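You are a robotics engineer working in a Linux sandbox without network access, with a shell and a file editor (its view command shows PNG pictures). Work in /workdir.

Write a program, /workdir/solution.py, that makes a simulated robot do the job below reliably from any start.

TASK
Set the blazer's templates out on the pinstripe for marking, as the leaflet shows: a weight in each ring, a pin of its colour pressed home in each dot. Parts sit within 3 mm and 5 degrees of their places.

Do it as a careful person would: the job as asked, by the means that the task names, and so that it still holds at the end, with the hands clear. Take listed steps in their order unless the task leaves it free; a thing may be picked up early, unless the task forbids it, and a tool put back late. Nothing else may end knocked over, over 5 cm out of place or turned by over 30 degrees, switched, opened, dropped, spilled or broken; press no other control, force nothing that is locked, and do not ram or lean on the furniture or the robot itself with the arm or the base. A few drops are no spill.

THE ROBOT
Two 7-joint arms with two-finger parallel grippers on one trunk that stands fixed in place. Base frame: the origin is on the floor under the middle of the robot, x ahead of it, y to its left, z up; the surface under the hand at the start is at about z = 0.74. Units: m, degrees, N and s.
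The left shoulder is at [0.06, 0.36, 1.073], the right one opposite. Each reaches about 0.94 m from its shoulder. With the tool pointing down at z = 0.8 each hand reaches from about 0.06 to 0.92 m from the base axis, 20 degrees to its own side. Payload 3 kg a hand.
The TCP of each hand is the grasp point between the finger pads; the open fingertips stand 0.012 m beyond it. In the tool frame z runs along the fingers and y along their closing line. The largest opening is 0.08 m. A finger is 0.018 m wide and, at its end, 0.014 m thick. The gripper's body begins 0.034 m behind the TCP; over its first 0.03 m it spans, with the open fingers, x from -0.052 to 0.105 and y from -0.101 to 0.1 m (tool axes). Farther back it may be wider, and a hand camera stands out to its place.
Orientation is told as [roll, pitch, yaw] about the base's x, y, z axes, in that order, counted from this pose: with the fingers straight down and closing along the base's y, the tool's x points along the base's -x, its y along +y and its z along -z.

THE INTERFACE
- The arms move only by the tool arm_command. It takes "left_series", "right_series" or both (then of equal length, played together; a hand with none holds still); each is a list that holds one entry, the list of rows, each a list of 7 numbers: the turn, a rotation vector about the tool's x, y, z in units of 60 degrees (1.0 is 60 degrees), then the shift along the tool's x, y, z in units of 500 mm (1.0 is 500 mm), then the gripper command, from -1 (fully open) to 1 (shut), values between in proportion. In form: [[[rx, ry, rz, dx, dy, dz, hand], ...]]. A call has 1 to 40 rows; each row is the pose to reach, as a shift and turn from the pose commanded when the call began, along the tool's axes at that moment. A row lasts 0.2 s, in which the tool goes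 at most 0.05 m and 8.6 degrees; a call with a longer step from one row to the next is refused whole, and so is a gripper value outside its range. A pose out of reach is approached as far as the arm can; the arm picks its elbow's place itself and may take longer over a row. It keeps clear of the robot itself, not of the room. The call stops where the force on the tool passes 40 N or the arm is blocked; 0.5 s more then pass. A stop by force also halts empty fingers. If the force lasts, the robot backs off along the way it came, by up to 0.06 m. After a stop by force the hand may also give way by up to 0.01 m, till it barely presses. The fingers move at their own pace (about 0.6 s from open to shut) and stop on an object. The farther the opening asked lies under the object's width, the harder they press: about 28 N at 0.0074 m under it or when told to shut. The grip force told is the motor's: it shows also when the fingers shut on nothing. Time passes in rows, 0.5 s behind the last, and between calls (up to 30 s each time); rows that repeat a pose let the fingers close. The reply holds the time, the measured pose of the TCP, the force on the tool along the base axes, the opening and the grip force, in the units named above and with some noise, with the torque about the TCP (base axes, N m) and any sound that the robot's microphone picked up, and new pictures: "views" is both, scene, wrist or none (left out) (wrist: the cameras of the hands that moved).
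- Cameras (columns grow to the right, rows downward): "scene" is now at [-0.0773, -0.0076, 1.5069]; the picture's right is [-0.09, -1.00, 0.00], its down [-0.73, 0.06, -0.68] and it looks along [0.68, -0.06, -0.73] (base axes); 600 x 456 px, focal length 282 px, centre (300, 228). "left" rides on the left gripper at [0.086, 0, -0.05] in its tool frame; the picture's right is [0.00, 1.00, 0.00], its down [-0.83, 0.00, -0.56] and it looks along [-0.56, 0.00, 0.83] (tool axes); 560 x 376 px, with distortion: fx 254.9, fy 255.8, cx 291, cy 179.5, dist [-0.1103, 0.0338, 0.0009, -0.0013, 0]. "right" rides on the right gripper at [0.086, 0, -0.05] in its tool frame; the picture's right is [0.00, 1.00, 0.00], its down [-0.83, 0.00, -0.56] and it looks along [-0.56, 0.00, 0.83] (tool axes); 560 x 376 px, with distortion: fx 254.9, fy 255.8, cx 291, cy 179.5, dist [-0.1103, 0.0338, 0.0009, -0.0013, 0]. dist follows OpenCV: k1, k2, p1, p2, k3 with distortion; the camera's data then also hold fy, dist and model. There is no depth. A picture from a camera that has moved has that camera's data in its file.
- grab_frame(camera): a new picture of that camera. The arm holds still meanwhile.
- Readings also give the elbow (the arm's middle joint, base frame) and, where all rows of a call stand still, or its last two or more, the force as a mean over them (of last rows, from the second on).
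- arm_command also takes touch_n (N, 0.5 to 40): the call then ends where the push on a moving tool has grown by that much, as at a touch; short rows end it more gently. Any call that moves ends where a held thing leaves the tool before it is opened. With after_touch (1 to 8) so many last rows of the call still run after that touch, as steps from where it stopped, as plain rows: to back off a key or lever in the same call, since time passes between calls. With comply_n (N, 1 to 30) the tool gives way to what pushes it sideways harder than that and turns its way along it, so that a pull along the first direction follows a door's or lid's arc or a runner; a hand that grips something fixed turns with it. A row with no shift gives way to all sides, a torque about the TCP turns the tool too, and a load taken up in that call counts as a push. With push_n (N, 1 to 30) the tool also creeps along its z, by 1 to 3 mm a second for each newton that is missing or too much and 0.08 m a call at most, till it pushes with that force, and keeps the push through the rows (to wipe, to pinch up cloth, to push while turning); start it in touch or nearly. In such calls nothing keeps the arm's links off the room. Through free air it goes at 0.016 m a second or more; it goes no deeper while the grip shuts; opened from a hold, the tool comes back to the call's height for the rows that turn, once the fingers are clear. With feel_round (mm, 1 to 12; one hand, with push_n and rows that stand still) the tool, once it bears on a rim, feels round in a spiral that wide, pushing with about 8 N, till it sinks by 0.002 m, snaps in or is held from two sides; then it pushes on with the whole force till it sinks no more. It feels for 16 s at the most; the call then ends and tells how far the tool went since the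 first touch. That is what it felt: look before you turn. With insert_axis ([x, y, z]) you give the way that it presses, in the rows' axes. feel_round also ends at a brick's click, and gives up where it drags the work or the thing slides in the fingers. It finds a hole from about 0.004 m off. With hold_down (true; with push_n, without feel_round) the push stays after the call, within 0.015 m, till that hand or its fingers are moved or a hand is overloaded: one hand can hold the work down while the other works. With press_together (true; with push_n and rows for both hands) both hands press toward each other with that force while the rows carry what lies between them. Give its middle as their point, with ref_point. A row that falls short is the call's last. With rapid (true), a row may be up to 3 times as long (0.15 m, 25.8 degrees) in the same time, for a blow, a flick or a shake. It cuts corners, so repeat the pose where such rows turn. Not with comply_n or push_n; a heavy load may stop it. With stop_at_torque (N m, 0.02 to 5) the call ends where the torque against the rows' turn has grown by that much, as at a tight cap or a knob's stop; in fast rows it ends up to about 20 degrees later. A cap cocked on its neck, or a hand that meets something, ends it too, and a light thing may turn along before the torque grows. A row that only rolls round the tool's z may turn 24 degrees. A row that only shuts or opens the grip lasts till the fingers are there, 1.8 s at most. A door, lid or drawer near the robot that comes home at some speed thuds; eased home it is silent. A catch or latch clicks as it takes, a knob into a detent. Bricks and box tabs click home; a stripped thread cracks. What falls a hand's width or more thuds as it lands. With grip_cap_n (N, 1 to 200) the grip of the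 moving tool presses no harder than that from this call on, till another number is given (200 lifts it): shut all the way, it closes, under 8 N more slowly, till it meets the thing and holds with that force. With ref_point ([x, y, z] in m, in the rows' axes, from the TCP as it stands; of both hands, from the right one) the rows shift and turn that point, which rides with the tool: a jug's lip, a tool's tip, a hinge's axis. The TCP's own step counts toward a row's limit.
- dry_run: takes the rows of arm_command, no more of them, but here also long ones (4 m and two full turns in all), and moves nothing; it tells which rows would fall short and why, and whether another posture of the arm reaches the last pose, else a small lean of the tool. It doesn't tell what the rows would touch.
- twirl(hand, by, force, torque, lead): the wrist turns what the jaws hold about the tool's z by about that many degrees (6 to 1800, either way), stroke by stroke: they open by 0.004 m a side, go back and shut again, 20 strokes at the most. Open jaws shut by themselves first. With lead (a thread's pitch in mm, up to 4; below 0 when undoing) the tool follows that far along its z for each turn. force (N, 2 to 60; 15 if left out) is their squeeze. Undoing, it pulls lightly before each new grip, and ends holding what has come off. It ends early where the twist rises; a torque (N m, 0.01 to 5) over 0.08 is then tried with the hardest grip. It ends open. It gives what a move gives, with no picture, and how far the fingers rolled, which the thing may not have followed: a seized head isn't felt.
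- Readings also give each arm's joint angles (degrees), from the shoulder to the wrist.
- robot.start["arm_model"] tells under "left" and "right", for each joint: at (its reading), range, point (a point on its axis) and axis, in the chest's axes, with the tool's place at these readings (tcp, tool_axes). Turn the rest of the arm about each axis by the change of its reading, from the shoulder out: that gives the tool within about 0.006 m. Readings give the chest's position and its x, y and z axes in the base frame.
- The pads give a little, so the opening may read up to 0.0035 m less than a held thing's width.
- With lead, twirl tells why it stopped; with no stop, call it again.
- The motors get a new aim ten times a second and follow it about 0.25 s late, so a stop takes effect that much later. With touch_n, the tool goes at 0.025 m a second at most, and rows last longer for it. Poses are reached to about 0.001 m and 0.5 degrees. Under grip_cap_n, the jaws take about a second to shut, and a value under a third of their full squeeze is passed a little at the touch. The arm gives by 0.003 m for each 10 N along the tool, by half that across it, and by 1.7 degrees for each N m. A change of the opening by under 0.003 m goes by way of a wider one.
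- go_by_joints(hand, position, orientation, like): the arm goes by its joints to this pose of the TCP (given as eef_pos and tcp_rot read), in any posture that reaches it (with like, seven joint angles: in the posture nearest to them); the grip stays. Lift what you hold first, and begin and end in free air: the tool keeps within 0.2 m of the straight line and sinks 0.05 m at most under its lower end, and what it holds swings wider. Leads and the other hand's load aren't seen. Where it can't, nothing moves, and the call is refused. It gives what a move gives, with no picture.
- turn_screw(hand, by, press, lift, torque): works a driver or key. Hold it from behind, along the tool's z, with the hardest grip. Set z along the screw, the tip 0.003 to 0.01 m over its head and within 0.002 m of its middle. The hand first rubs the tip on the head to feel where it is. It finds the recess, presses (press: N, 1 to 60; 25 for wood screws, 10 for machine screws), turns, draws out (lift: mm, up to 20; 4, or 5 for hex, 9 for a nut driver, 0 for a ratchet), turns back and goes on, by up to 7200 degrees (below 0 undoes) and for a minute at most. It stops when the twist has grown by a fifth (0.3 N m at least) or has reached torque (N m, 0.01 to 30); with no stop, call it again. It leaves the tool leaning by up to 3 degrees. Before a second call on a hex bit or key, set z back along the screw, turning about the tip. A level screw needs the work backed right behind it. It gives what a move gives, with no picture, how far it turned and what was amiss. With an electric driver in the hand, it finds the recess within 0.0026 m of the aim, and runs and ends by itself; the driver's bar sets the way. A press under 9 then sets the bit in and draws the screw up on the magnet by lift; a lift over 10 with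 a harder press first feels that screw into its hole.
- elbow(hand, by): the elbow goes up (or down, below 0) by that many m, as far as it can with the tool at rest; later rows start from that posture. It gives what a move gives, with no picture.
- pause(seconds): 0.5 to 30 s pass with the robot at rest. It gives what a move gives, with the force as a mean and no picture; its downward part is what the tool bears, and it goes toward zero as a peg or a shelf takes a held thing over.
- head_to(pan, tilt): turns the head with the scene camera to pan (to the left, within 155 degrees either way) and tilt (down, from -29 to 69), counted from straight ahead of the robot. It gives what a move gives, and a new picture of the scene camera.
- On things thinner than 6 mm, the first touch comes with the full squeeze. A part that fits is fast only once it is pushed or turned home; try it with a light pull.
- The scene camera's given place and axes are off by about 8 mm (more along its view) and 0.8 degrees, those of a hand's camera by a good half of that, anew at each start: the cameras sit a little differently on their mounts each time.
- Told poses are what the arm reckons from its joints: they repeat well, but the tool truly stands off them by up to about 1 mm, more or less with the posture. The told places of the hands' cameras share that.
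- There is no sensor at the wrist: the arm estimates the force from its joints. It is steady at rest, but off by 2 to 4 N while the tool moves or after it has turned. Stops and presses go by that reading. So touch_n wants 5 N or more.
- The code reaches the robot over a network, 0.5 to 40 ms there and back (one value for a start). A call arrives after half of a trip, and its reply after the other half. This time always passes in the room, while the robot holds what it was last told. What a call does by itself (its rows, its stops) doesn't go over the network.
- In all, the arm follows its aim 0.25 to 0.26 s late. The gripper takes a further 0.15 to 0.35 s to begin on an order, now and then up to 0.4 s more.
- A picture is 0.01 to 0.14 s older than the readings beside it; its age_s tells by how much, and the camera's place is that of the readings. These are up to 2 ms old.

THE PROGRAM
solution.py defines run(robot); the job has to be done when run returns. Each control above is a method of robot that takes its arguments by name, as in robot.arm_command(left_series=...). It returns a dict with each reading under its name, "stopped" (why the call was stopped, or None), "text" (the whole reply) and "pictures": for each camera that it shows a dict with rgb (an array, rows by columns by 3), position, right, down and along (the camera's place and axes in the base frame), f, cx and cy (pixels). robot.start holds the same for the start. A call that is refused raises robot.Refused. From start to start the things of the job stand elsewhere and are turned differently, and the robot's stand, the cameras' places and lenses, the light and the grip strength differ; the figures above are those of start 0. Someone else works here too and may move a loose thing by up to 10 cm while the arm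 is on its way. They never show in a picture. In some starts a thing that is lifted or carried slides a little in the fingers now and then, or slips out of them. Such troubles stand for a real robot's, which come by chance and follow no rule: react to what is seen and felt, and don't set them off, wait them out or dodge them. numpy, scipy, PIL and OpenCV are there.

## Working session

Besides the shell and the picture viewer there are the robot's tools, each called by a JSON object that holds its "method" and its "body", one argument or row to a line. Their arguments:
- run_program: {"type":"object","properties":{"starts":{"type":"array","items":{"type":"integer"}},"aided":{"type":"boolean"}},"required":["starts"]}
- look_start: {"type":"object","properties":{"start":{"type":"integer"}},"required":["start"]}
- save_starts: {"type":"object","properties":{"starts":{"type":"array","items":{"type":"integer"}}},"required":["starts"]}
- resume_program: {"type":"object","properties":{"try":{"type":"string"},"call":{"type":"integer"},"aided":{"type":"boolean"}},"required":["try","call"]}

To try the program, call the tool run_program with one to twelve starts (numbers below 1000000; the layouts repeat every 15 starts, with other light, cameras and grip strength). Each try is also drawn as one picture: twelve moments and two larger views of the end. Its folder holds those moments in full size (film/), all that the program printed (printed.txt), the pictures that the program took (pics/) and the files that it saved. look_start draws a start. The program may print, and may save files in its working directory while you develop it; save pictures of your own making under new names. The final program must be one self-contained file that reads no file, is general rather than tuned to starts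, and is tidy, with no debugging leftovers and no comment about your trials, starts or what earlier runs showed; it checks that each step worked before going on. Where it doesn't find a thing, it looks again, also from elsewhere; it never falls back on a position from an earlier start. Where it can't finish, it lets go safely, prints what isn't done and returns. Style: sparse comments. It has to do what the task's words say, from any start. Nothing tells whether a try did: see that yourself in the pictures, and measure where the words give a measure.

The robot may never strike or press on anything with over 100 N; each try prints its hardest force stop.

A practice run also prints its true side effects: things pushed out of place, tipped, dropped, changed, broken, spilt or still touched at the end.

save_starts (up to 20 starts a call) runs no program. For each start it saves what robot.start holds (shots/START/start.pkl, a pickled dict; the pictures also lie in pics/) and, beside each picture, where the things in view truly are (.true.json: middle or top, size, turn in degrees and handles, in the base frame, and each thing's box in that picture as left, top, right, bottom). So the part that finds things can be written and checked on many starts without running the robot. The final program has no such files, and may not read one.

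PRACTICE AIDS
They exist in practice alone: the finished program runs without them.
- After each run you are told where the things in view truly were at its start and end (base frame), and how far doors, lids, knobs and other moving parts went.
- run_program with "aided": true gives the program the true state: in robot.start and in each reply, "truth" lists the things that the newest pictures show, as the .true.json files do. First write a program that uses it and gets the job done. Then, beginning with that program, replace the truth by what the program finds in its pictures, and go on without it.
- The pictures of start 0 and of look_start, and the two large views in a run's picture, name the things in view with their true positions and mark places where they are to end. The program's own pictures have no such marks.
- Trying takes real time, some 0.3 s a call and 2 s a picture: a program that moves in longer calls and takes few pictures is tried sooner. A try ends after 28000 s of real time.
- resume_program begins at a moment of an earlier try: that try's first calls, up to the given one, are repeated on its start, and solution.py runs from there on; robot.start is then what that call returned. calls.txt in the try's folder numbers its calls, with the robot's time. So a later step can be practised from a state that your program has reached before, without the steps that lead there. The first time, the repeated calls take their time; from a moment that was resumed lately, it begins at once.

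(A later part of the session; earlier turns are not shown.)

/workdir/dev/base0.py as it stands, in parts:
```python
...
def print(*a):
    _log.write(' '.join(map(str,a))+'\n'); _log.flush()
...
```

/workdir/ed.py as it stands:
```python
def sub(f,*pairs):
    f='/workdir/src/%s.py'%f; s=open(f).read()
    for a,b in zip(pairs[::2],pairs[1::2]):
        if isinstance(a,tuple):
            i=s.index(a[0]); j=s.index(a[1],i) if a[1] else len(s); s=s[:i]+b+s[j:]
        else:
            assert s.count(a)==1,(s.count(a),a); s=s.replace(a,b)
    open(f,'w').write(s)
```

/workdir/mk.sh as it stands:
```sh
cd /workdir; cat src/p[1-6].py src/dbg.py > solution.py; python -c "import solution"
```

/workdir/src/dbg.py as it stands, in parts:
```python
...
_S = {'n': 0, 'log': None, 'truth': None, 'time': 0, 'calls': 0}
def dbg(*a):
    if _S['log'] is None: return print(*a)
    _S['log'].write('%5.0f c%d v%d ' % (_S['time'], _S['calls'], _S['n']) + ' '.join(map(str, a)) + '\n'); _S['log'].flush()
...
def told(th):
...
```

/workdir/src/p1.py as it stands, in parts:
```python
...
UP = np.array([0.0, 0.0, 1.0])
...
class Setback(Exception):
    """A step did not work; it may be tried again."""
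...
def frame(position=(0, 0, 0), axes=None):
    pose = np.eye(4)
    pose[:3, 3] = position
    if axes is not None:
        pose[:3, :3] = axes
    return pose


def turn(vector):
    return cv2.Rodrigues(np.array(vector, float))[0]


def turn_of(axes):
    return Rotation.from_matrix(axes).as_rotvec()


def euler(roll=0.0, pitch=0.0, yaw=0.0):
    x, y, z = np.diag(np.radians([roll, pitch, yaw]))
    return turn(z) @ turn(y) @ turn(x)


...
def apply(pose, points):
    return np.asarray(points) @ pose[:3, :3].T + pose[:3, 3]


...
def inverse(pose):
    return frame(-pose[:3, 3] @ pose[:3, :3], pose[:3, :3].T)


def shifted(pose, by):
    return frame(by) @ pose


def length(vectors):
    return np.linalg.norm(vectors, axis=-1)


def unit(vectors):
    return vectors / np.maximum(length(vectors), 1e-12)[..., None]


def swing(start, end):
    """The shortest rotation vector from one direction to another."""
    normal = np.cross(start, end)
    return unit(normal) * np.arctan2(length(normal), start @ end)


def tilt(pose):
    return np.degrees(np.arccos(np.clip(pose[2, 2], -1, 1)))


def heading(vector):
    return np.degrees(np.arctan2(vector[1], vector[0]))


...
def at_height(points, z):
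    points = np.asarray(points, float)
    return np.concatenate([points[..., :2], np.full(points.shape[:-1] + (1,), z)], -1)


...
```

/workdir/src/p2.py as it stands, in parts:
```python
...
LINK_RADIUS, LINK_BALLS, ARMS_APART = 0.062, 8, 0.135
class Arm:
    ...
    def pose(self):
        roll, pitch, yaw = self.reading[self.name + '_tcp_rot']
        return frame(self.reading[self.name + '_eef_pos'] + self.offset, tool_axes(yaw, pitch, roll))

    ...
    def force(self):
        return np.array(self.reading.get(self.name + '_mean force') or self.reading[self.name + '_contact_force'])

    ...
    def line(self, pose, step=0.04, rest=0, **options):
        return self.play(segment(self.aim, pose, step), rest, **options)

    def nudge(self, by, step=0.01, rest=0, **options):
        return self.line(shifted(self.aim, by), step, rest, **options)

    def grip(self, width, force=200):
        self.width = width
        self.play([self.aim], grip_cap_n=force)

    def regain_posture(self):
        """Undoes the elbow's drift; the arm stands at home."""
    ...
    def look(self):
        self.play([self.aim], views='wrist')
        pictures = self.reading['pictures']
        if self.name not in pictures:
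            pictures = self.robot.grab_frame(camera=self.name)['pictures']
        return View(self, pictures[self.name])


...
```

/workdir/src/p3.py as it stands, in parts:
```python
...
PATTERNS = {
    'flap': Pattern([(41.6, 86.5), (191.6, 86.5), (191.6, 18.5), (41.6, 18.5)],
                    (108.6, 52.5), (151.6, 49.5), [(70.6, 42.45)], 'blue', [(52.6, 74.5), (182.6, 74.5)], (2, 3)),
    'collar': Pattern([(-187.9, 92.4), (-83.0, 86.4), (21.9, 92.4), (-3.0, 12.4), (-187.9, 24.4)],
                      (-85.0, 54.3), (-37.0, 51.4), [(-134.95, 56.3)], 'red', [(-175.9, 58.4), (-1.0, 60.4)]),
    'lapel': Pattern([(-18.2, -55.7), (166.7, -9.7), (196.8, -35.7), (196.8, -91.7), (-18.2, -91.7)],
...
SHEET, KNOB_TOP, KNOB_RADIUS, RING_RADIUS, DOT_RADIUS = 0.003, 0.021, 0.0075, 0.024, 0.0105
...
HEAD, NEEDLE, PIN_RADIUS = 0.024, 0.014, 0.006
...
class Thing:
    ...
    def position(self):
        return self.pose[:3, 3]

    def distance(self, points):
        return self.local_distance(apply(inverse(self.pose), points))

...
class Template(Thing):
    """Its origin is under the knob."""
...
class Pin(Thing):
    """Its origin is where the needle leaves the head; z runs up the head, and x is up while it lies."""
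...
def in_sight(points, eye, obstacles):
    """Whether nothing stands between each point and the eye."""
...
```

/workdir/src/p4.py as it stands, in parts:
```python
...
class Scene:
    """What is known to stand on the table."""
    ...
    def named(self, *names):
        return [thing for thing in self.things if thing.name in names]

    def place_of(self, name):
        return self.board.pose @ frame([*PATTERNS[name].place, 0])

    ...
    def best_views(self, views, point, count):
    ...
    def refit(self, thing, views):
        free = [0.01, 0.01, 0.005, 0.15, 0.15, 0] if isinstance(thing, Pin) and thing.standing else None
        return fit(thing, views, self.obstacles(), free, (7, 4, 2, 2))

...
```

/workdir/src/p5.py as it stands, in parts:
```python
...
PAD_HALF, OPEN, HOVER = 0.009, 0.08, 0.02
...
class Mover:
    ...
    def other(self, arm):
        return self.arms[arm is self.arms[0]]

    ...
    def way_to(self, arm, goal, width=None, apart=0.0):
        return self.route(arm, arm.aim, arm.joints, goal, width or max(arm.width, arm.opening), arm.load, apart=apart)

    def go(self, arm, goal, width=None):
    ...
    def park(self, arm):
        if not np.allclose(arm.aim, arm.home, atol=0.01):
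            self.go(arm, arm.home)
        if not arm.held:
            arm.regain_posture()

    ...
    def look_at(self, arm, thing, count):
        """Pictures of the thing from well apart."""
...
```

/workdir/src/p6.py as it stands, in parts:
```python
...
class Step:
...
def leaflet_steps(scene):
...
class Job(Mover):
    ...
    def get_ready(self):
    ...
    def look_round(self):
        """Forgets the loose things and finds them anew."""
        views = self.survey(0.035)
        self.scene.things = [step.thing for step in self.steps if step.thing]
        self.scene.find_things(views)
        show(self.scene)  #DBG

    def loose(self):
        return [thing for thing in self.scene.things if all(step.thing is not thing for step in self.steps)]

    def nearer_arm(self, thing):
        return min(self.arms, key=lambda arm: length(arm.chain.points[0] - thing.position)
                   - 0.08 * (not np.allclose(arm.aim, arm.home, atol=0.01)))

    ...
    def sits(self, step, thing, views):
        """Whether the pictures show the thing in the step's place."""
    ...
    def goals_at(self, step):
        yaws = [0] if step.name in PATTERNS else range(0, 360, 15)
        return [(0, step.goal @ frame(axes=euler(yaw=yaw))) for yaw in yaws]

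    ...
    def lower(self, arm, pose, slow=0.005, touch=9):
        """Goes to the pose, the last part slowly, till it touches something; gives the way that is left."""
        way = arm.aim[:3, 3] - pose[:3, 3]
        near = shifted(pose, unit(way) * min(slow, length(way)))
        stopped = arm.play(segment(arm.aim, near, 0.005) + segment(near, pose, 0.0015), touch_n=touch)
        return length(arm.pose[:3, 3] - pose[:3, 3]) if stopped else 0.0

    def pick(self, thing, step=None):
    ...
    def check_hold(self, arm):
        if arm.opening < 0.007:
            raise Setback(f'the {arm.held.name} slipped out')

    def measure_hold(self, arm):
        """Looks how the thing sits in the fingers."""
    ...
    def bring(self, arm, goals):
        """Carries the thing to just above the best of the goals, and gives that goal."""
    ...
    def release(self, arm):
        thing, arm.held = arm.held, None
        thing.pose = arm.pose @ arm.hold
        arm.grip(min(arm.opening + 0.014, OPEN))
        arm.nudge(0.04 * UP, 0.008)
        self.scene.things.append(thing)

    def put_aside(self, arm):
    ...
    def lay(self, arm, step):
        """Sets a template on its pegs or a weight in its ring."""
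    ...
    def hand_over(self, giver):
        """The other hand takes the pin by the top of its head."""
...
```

```bash
cd /workdir && cat > /tmp/e1.py <<'E'
import sys; sys.path.insert(0,'/workdir')
from ed import sub
sub('p2', "np.array(self.reading.get(self.name + '_mean force') or self.reading[self.name + '_contact_force'])", "np.array(self.reading[self.name + '_contact_force'])",
('    def regain_posture(self):', '    def raise_elbow'), '''    def regain_posture(self):
        """Takes up the home pose with the elbow square; the hand is in free air near there."""
        square = self.joints * [0, 1, 0, 1, 0, 1, 0]
        if self.at_home and abs(self.joints - square).max() < np.radians(12):
            return
        try:
            self.reading = self.robot.go_by_joints(
                hand=self.name, position=(self.home[:3, 3] - self.offset).tolist(), orientation=[0, 0, 0],
                like=np.degrees(square).tolist())
        except self.robot.Refused:
            return
        self.aim = self.pose

''',
'''    @property
    def load(self):''', '''    @property
    def at_home(self):
        return np.allclose(self.aim, self.home, atol=0.015)

    @property
    def load(self):''')
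sub('p3', 'def fit(thing, views,', '''def against_dot(points, eye, colour, obstacles):
    """Whether a dot of that colour lies behind each point."""
    behind = np.zeros(len(points), bool)
    for sheet in obstacles:
        if isinstance(sheet, Template) and sheet.pattern.colour == colour:
            for dot in apply(sheet.pose, at_height(sheet.pattern.dots, SHEET)):
                ground = eye + (points - eye) * (dot[2] - eye[2]) / np.minimum(points[:, 2:] - eye[2], -1e-6)
                behind |= length(ground - dot) < DOT_RADIUS + 0.0015
    return behind


def fit(thing, views,''',
"clear = in_sight(points, eye, obstacles)\n", "clear = in_sight(points, eye, obstacles) & ~against_dot(points, eye, thing.name, obstacles)\n")
sub('p4', '''                share = fit(template, self.best_views(views, template.position, 3), self.obstacles())
''', '''                share = self.refit(template, self.best_views(views, template.position, 4))
''',
('    def refit(self, thing, views):', '    def find_things'), '''    def refit(self, thing, views):
        """Fits a thing where it lies; one that fits badly may lie tilted on something."""
        perched, obstacles = copy(thing), self.obstacles(thing)
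        share = fit(thing, views, obstacles, None, (7, 4, 2, 2))
        if isinstance(thing, Pin) and thing.standing:
            return fit(thing, views, obstacles, [0.01, 0.01, 0.005, 0.1, 0.1, 0], (7, 4, 2, 2))
        if share < 0.8 and len(views) > 1:
            better = fit(perched, views, obstacles, thing.tumbling, (14, 10, 7, 4, 2, 2))
            if better > share + 0.12:
                thing.pose, share = perched.pose, better
        return share

''')
sub('p3', '''    size, way_out = 0.25, UP
''', '''    size, way_out = 0.25, UP
    tumbling = [0.01, 0.01, 0.01, 0.2, 0.2, 0]
''', '''[0.005, 0.005, 0.003, 0.05, 0.05, 0.1]
''', '''[0.005, 0.005, 0.003, 0.05, 0.05, 0.1]
    tumbling = [0.02, 0.02, 0.02, 0.2, 0.2, 0.2]
''')
sub('p5', ('    def park(self, arm):', '    def take_turn'), '''    def park(self, arm):
        if not arm.at_home:
            self.go(arm, arm.home)
        if not arm.held:
            arm.regain_posture()

''')
sub('p6', ('def leaflet_steps', 'class Job'), '''def leaflet_stages(scene):
    """The leaflet's four panels, in their order."""
    def on(name, point):
        return scene.place_of(name) @ frame([*point, SHEET])

    sheets = [Step(f'{name} template', name, scene.place_of(name)) for name in PATTERNS]
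    pins = [Step(f'{pattern.colour} pin in the {name}', pattern.colour, on(name, dot))
            for name, pattern in sorted(PATTERNS.items(), key=lambda item: item[1].colour) for dot in pattern.dots]
    weights = [Step(f'weight on the {name}', 'weight', on(name, pattern.ring)) for name, pattern in PATTERNS.items()]
    return [sheets[:2], sheets[2:], pins, weights]


def squared(hold):
    """Closing fingers centre a round part and turn its axis into their plane."""
    axis = hold[:3, 2]
    if abs(axis[1]) < 0.8:
        hold = frame(axes=turn(swing(axis, unit(axis * [1, 0, 1])))) @ hold
        hold[1, 3] = 0
    return hold


''',
"        self.steps, self.doubt = [], 0\n", "        self.stages, self.steps, self.doubt = [], [], 0\n",
"        self.steps = leaflet_steps(self.scene)\n", "        self.stages = leaflet_stages(self.scene)\n        self.steps = [step for stage in self.stages for step in stage]\n",
('    def nearer_arm', '    def study_pin'), '''    def nearer_arm(self, thing):
        return min(self.arms, key=lambda arm: length(arm.chain.points[0] - thing.position) + 0.08 * arm.at_home)

''',
('    def sits(', '    # -------- taking and'), '''    def sits(self, step, thing, views):
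        """Whether the pictures show the thing in the step's place."""
        sheet, pin, seen = isinstance(thing, Template), isinstance(thing, Pin), copy(thing)
        spread = [0.01, 0.01, 0.003, 0.05, 0.05, 0.1] if sheet else [0.003, 0.003, 0.004, 0, 0, 0] if pin else None
        share = fit(seen, views, self.scene.obstacles(thing), spread, (5 if pin else 7, 4, 2, 2))
        miss = inverse(step.goal) @ seen.pose
        dbg('sits', step.label, len(views), 'share %.2f' % share, miss[:3, 3] * 1e3, 'tilt %.1f yaw %.1f' % (tilt(miss), heading(miss[:3, 0]) * sheet), told(seen))  #DBG
        if share < 0.55:
            return False
        thing.pose = seen.pose
        return (length(miss[:2, 3]) < 0.002 and abs(miss[2, 3]) < 0.0025
                and not (sheet and max(tilt(miss), abs(heading(miss[:3, 0]))) > 2))

    def review(self):
        """Looks over what has been done, and reopens the steps whose part is not in its place."""
        pinned = any(isinstance(step.thing, Pin) for step in self.steps)
        views = []
        for step in self.steps:
            thing = step.thing
            if thing and not (pinned and isinstance(thing, Template)):
                near = self.scene.best_views(views, thing.position, 3)
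                if len(near) < 2 or not self.sits(step, copy(thing), near):
                    fresh = self.look_at(self.nearer_arm(thing), thing, 3)
                    views += fresh
                    if not self.sits(step, thing, fresh):
                        step.thing = None
                        step.failures += 1

''',
'''        dbg('gripped', arm.opening, arm.force)  #DBG''', '''        dbg('gripped', arm.opening, arm.force, (arm.pose - grasp.pose)[:3, 3] * 1e3)  #DBG''',
"arm.held, arm.hold = thing, inverse(arm.pose) @ thing.pose", "arm.held, arm.hold = thing, squared(inverse(arm.pose) @ thing.pose)",
('    def measure_hold', '    def bring'), '''    def measure_hold(self, arm):
        """Looks how the thing sits in the fingers."""
        view, thing = arm.look(), arm.held
        self.check_hold(arm)
        thing.pose = view.tool @ arm.hold
        share = fit(thing, [view], self.scene.named(*PATTERNS), thing.in_hand, (12, 6, 3, 2))
        hold = inverse(view.tool) @ thing.pose
        if isinstance(thing, Pin):  # one picture tells little of so small a thing's distance
            ray = unit(hold[:3, 3] - arm.mount[:3, 3])
            hold = shifted(hold, -ray * (ray @ (hold - arm.hold)[:3, 3]))
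        dbg('in hand', thing.name, 'share %.2f' % share, arm.hold[:3, 3] * 1e3, hold[:3, 3] * 1e3, 'turn', np.degrees(turn_of((hold @ inverse(arm.hold))[:3, :3])), told(thing, view.tool @ hold))  #DBG
        if share > 0.45:
            arm.hold = hold
        return share > 0.45

''',
"        giver.hold = frame(giver.hold[:3, 3] * [1, 0, 1], euler(pitch=-90))\n", "        giver.hold = frame(giver.hold[:3, 3], euler(pitch=-90))\n",
"        if self.lower(taker, giver.pose @ giver.hold @ inverse(hold)) > 0.003:\n", '''        if share > 0.5:
            giver.hold = squared(inverse(views[0].tool) @ pin.pose)
        if self.lower(taker, giver.pose @ giver.hold @ inverse(hold)) > 0.003:
''',
'''pin, inverse(taker.pose) @ giver.pose @ giver.hold
        taker.hold[1, 3] = 0
''', '''pin, squared(inverse(taker.pose) @ giver.pose @ giver.hold)
''',
('    def press_in', None), '''    def push(self, arm, home):
        """Pushes the pin down by small steps till it bears hard; tells whether it went home."""
        arm.line(shifted(home, (NEEDLE + 0.005) * UP), 0.004)
        unloaded = arm.force[2]
        for height in np.arange(NEEDLE - 0.003, -0.016, -0.0025):
            stopped = arm.line(shifted(home, height * UP), 0.002)
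            left = arm.pose[2, 3] - home[2, 3]
            _S.setdefault('push', []).append('%.0f:%.0f' % (left * 1e3, arm.force[2] - unloaded))  #DBG
            if stopped or arm.force[2] - unloaded > (7 if left > 0.0085 else 16):
                break
        dbg('push', ' '.join(_S.pop('push')), (arm.pose - home)[:2, 3] * 1e3, arm.force)  #DBG
        return left < 0.005

    def press_in(self, arm, step):
        pin, goal = arm.held, self.bring(arm, self.goals_at(step))
        for dx, dy in ((0, 0), (0.003, 0), (-0.003, 0), (0, 0.003), (0, -0.003)):
            self.measure_hold(arm)
            home = goal @ inverse(arm.hold) @ frame([dx, dy, 0])
            if self.push(arm, home):
                arm.line(shifted(arm.pose, -0.002 * UP), 0.004)
                self.release(arm)
                pin.pose = goal
                return
            arm.line(shifted(home, HOVER * UP), 0.004)
        raise Setback('the needle found no hole')

    # -------- the steps

    def in_the_way(self, step, thing):
        """Loose things in the step's place or on top of the thing."""
        def gap(one, other):
            return one.distance(at_height(apply(other.pose, other.body), one.position[2] + 0.001)).min()

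        there = copy(thing)
        there.pose = step.goal
        return [other for other in self.loose() if other is not thing and (gap(there, other) < 0.004 or (
            isinstance(thing, Template) and gap(thing, other) < 0 and other.position[2] > thing.position[2] + 0.001))]

    def attempt(self, step):
        """Takes one thing a stage nearer to finishing the step."""
        things = [thing for thing in self.loose() if thing.name == step.name]
        if not things:
            raise Setback(f'nothing was found for the {step.label}')
        front = self.scene.board.position - [0.18, 0, 0]
        thing = min(things, key=lambda each: min(length(each.position - step.goal[:3, 3]), length(each.position - front))
                    + 0.05 * self.doubt * self.chance.random())
        for arm in self.arms:
            self.park(arm)
        blocking = self.in_the_way(step, thing)
        grasp = self.pick(blocking[0]) if blocking else self.pick(thing, step)
        arm = grasp.arm
        if not grasp.ready:
            self.put_aside(arm)
            return
        if isinstance(thing, Pin):
            arm = arm if thing.standing else self.hand_over(arm)
            self.press_in(arm, step)
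        else:
            self.lay(arm, step)
        if not any(self.sits(step, thing, self.look_at(arm, thing, count)) for count in (2, 4)):
            raise Setback(f'the {step.label} does not sit right')
        step.thing = thing

    def recover(self):
        """Brings both hands clear and empty."""
        for arm in sorted(self.arms, key=lambda each: each.held is not None):
            if arm.held and arm.opening < 0.007:
                arm.held = None
            if not arm.held:
                arm.grip(min(max(arm.width, arm.opening + 0.01 * (arm.width == 0)), OPEN))
            if length(arm.aim[:3, 3] - self.other(arm).aim[:3, 3]) < 0.12:
                arm.line(arm.aim @ frame(-0.11 * UP), 0.02)
            arm.nudge(max(self.scene.table + 0.08 - arm.aim[2, 3], 0) * UP)
        for arm in self.arms:
            if arm.held:
                self.put_aside(arm)

    def let_go(self):
        """The last resort: sets down what is held where it is, and draws the hands straight back."""
        for arm in self.arms:
            if arm.held and arm.opening > 0.007:
                self.lower(arm, frame(at_height(arm.aim[:3, 3], self.scene.table), arm.aim[:3, :3]))
                self.release(arm)
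            arm.held = None
            if not self.way_to(arm, arm.home, apart=ARMS_APART):
                arm.nudge(max(self.scene.table + 0.12 - arm.aim[2, 3], 0) * UP)
                arm.line(frame(arm.home[:3, 3], arm.aim[:3, :3]), touch_n=12)
                arm.regain_posture()

    def start_afresh(self):
        for clear_up in (self.recover, self.recover, self.let_go):
            try:
                clear_up()
                self.look_round()
                return
            except Setback as setback:
                say(f'While clearing up: {setback}.')

    def finish(self, stage):
        """Works till the stage, and all before it, is seen to be done; tells whether it is."""
        due = self.steps[:self.steps.index(stage[-1]) + 1]
        for _ in range(8 * len(stage) + 8):
            step = min((step for step in due if not step.thing), key=lambda step: step.failures, default=None)
            if step and step.failures >= PATIENCE:
                return False
            self.doubt = step.failures if step else 0
            dbg('=====', step.label if step else 'review')  #DBG
            try:
                if step:
                    self.attempt(step)
                else:
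                    self.review()
                    if all(step.thing for step in due):
                        return True
                    self.look_round()
            except Setback as setback:
                say(f'Setback: {setback}.')
                if step:
                    step.failures += 1
                self.start_afresh()
        return False

    def work(self):
        try:
            self.get_ready()
            all(self.finish(stage) for stage in self.stages)
            self.let_go()
            for arm in self.arms:
                self.park(arm)
        except Setback as setback:
            print(f'Stopped: {setback}.')
        missing = [step.label for step in self.steps if not step.thing] if self.steps else ['the whole job']
        print('Not done: ' + ', '.join(missing) + '.' if missing else 'All templates, pins and weights are in place.')


def run(robot):
    Job(robot).work()
''', '@dataclass(eq=False)\n', 'PATIENCE = 3\n\n\n@dataclass(eq=False)\n')
sub('dbg', 'def told(th):\n', 'def say(*a): dbg("SETBACK", *a)\ndef told(th, pose=None):\n    if pose is not None: th = copy(th); th.pose = pose\n')
E
python /tmp/e1.py && sh mk.sh && cat > dev/t6.py <<'E'
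from load import *
r,arms,V,T=load('/workdir/runs/011_start8')
V={v.n:v for v in V}
job=Job(r); job.arms=[arms['right'],arms['left']]
job.scene=Scene(frame([.6101,-.03504,.75735],euler(yaw=-90)))
job.stages=leaflet_stages(job.scene); job.steps=sum(job.stages,[])
job.scene.things=[Template(n,job.scene.place_of(n)) for n in PATTERNS]
for si,ns in ((4,(48,49)),(4,(50,51)),(4,(48,49,50,51)),(5,(110,111)),(5,(112,113)),(4,(27,28)),(5,(39,40))):
    st=job.steps[si]; S._S['truth']=V[ns[0]].truth
    p=Pin('blue',st.goal.copy())
    print(job.sits(st,p,[V[n] for n in ns]))
    p=Pin('blue',st.goal.copy()); print('   refit',job.scene.refit(p,[V[n] for n in ns]),told(p))
E
cd dev; python t6.py; time python t4.py 2>&1 | tail -30 | cut -c1-200
```

```text
sits blue pin in the flap 2 share 1.00 [ 1.97 -0.07 -0.8 ] tilt 0.0 yaw 0.0 @[ 652 -108  765] t0 ERR [ 0.5 -1.6 -0.4] t1
True
   refit 1.0 @[ 652 -107  765] t2 ERR [-0.  -1.5 -0.4] t1
sits blue pin in the flap 2 share 1.00 [ 1.   -0.07 -1.52] tilt 0.0 yaw 0.0 @[ 652 -107  764] t0 ERR [ 0.5 -0.6 -1.2] t1
True
   refit 1.0 @[ 652 -106  764] t1 ERR [ 0.4 -0.3 -1.1] t1
sits blue pin in the flap 4 share 0.95 [ 1.18  0.07 -1.73] tilt 0.0 yaw 0.0 @[ 653 -107  764] t0 ERR [ 0.6 -0.8 -1.4] t1
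True
   refit 1.0 @[ 653 -106  764] t4 ERR [ 0.8  0.3 -1.4] t1
sits blue pin in the cuff 2 share 1.00 [ 0.59  0.45 -1.17] tilt 0.0 yaw 0.0 @[563  28 764] t0 ERR [ 0.8 -0.6 -0.8] t1
True
   refit 1.0 @[563  28 764] t1 ERR [ 0.8 -0.8 -0.8] t1
sits blue pin in the cuff 2 share 1.00 [-0.08 -0.19 -1.66] tilt 0.0 yaw 0.0 @[562  29 764] t0 ERR [ 0.2  0.1 -1.3] t1
True
   refit 1.0 @[562  29 764] t1 ERR [ 0.3  0.2 -1.3] t1
sits blue pin in the flap 2 share 0.00 [ 2.84  1.56 -2.28] tilt 0.0 yaw 0.0 @[ 654 -108  763] t0 ERR [-101.9  244.5   17.1] t90
False
   refit 0.0 @[ 655 -109  765] t0 ERR [-101.3  243.8   19.3] t90
sits blue pin in the cuff 2 share 0.00 [-2.33  0.83 -1.37] tilt 0.0 yaw 0.0 @[563  31 764] t0 ERR [175.2  30.3  18. ] t90
False
   refit 0.0 @[563  32 765] t0 ERR [175.3  30.8  19.3] t90
== 1 t 2 4 0.93 0.62 0.45 [-388. -553.] [437. 767.] L[ 19. 227.]-89.0 L[-713.  116.]-90.0 R[139.5 165.5]-90.0 13
   cuff[ 0.5  -0.45] e[ 0. -0.  1.] y1 t0/0 [0.98 0.74] []; blue[0.75 0.14] e[-0.  0.  1.] y-179 t92/90 [0.85] [0.02 2.08]
== 2 t 1 4 0.90 0.52 0.47 [-385. -553.] [431. 764.] L[  7. 227.]-91.0 L[-710.  113.]-90.0 R[140.  165.5]-90.0 13
   red[ 0.58 -0.35] e[ 1. -1.  1.] y0 t6/9 [0.57 0.97] []; red[ 0.81 -0.34] e[-0.  0.  0.] y0 t7/8 [0.76 0.96] []
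== 3 t 2 5 0.93 0.61 0.44 [-385. -553.] [434. 767.] L[ -2. 218.]-90.0 L[-710.  116.]-90.0 R[140.  165.5]-90.0 13
   red[ 0.54 -0.06] e[-0. -0.  0.] y0 t10/10 [0.48 0.9 ] []; red[ 0.65 -0.11] e[ 0.  0. -0.] y0 t14/14 [0.31 0.91] []
== 4 t 2 4 0.94 0.62 0.47 [-391. -556.] [437. 776.] L[ -8. 218.]-89.0 L[-710.  119.]-91.0 R[140. 165.]-90.0 13
   red[0.72 0.02] e[-1. -1.  1.] y0 t7/7 [0.41 0.97] []
== 5 t 1 3 0.91 0.61 0.46 [-388. -553.] [434. 776.] L[  1. 221.]-89.0 L[-674.  119.]-91.0 R[139.5 165.5]-90.0 13
   
== 6 t 2 3 0.96 0.62 0.47 [-388. -553.] [434. 776.] L[ 70. 224.]-89.0 L[-713.  116.]-90.0 R[140.  165.5]-90.0 13
   red[ 0.7  -0.06] e[0. 0. 0.] y0 t0/0 [0.36 0.98] []; red[0.75 0.  ] e[-0.  0.  1.] y180 t91/90 [0.89 0.09] [0.09 1.86]
== 7 t 2 5 0.93 0.63 0.47 [-388. -553.] [434. 770.] L[  4. 221.]-88.0 L[-710.  116.]-90.0 R[140.  165.5]-90.0 13
   red[ 0.72 -0.17] e[1. 1. 0.] y0 t6/6 [0.24 0.97] []; blue[ 0.5  -0.26] e[-1.  1.  0.] y0 t9/9 [0.47 0.97] []
== 8 t 1 4 0.93 0.61 0.46 [-388. -553.] [431. 770.] L[ -2. 218.]-90.0 L[-710.  116.]-89.0 R[140.  165.5]-90.0 13
   red[ 0.61 -0.1 ] e[-0. -0.  0.] y0 t1/0 [0.29 0.91] []; red[ 0.88 -0.33] e[ 0. -0.  0.] y1 t90/90 [1.] [0.08 0.18]; blue[ 0.69 -0.1 ] e[ 0. -0.  0.] y0 t1/0 [0.33 0.91] []
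== 9 t 1 3 0.94 0.38 0.47 [-385. -553.] [434. 770.] L[-50. 224.]-90.0 R[140. 165.]-90.0 13
   
== 10 t 1 4 0.94 0.46 0.45 [-385. -553.] [434. 770.] L[-14. 218.]-88.0 L[-713.  116.]-90.0 R[140.  165.5]-90.0 13
   blue[ 0.5  -0.21] e[ 0. -0. -0.] y-177 t88/81 [0.82 0.42] [0.79 0.27]
== 11 t 1 4 0.92 0.64 0.46 [-385. -553.] [434. 776.] L[ -2. 218.]-90.0 L[-713.  116.]-90.0 R[140.  165.5]-90.0 13
   red[ 0.52 -0.23] e[ 1. -0. -0.] y-178 t89/90 [0.97 0.39] [1.01 0.15]; blue[ 0.67 -0.06] e[-0. -1. -0.] y0 t1/0 [0.2  0.95] []
== 12 t 1 4 0.94 0.63 0.47 [-385. -553.] [434. 773.] L[ -2. 218.]-90.0 L[-713.  116.]-90.0 R[139.5 165.5]-90.0 13
   
== 13 t 2 4 0.91 0.65 0.46 [-388. -553.] [434. 779.] L[ -2. 221.]-90.0 L[-710.  116.]-90.0 R[139.5 165.5]-90.0 13
   cuff[ 0.77 -0.54] e[-0.  0.  0.] y0 t0/0 [1.   0.74] []
== 14 t 2 3 0.94 0.64 0.46 [-391. -553.] [434. 788.] L[  1. 215.]-91.0 L[-713.  119.]-90.0 R[140.5 165.5]-90.0 13
   red[0.73 0.04] e[-0. -1.  1.] y-2 t93/90 [0.85 0.39] [0.35 0.42]; red[ 0.74 -0.12] e[ 0. -0. -0.] y-180 t91/90 [0.92 0.43] [0.   1.64]
real	1m16.300s
user	1m15.692s
sys	0m0.552s
```

```bash
cd /workdir && cat > /tmp/e2.py <<'E'
import sys; sys.path.insert(0,'/workdir')
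from ed import sub
sub('p6', "return (length(miss[:2, 3]) < 0.002 and abs(miss[2, 3]) < 0.0025", "return (length(miss[:2, 3]) < (0.003 if pin else 0.002) and -0.004 < miss[2, 3] < 0.0025")
E
python /tmp/e2.py; sh mk.sh
```

```text
(no output)
```

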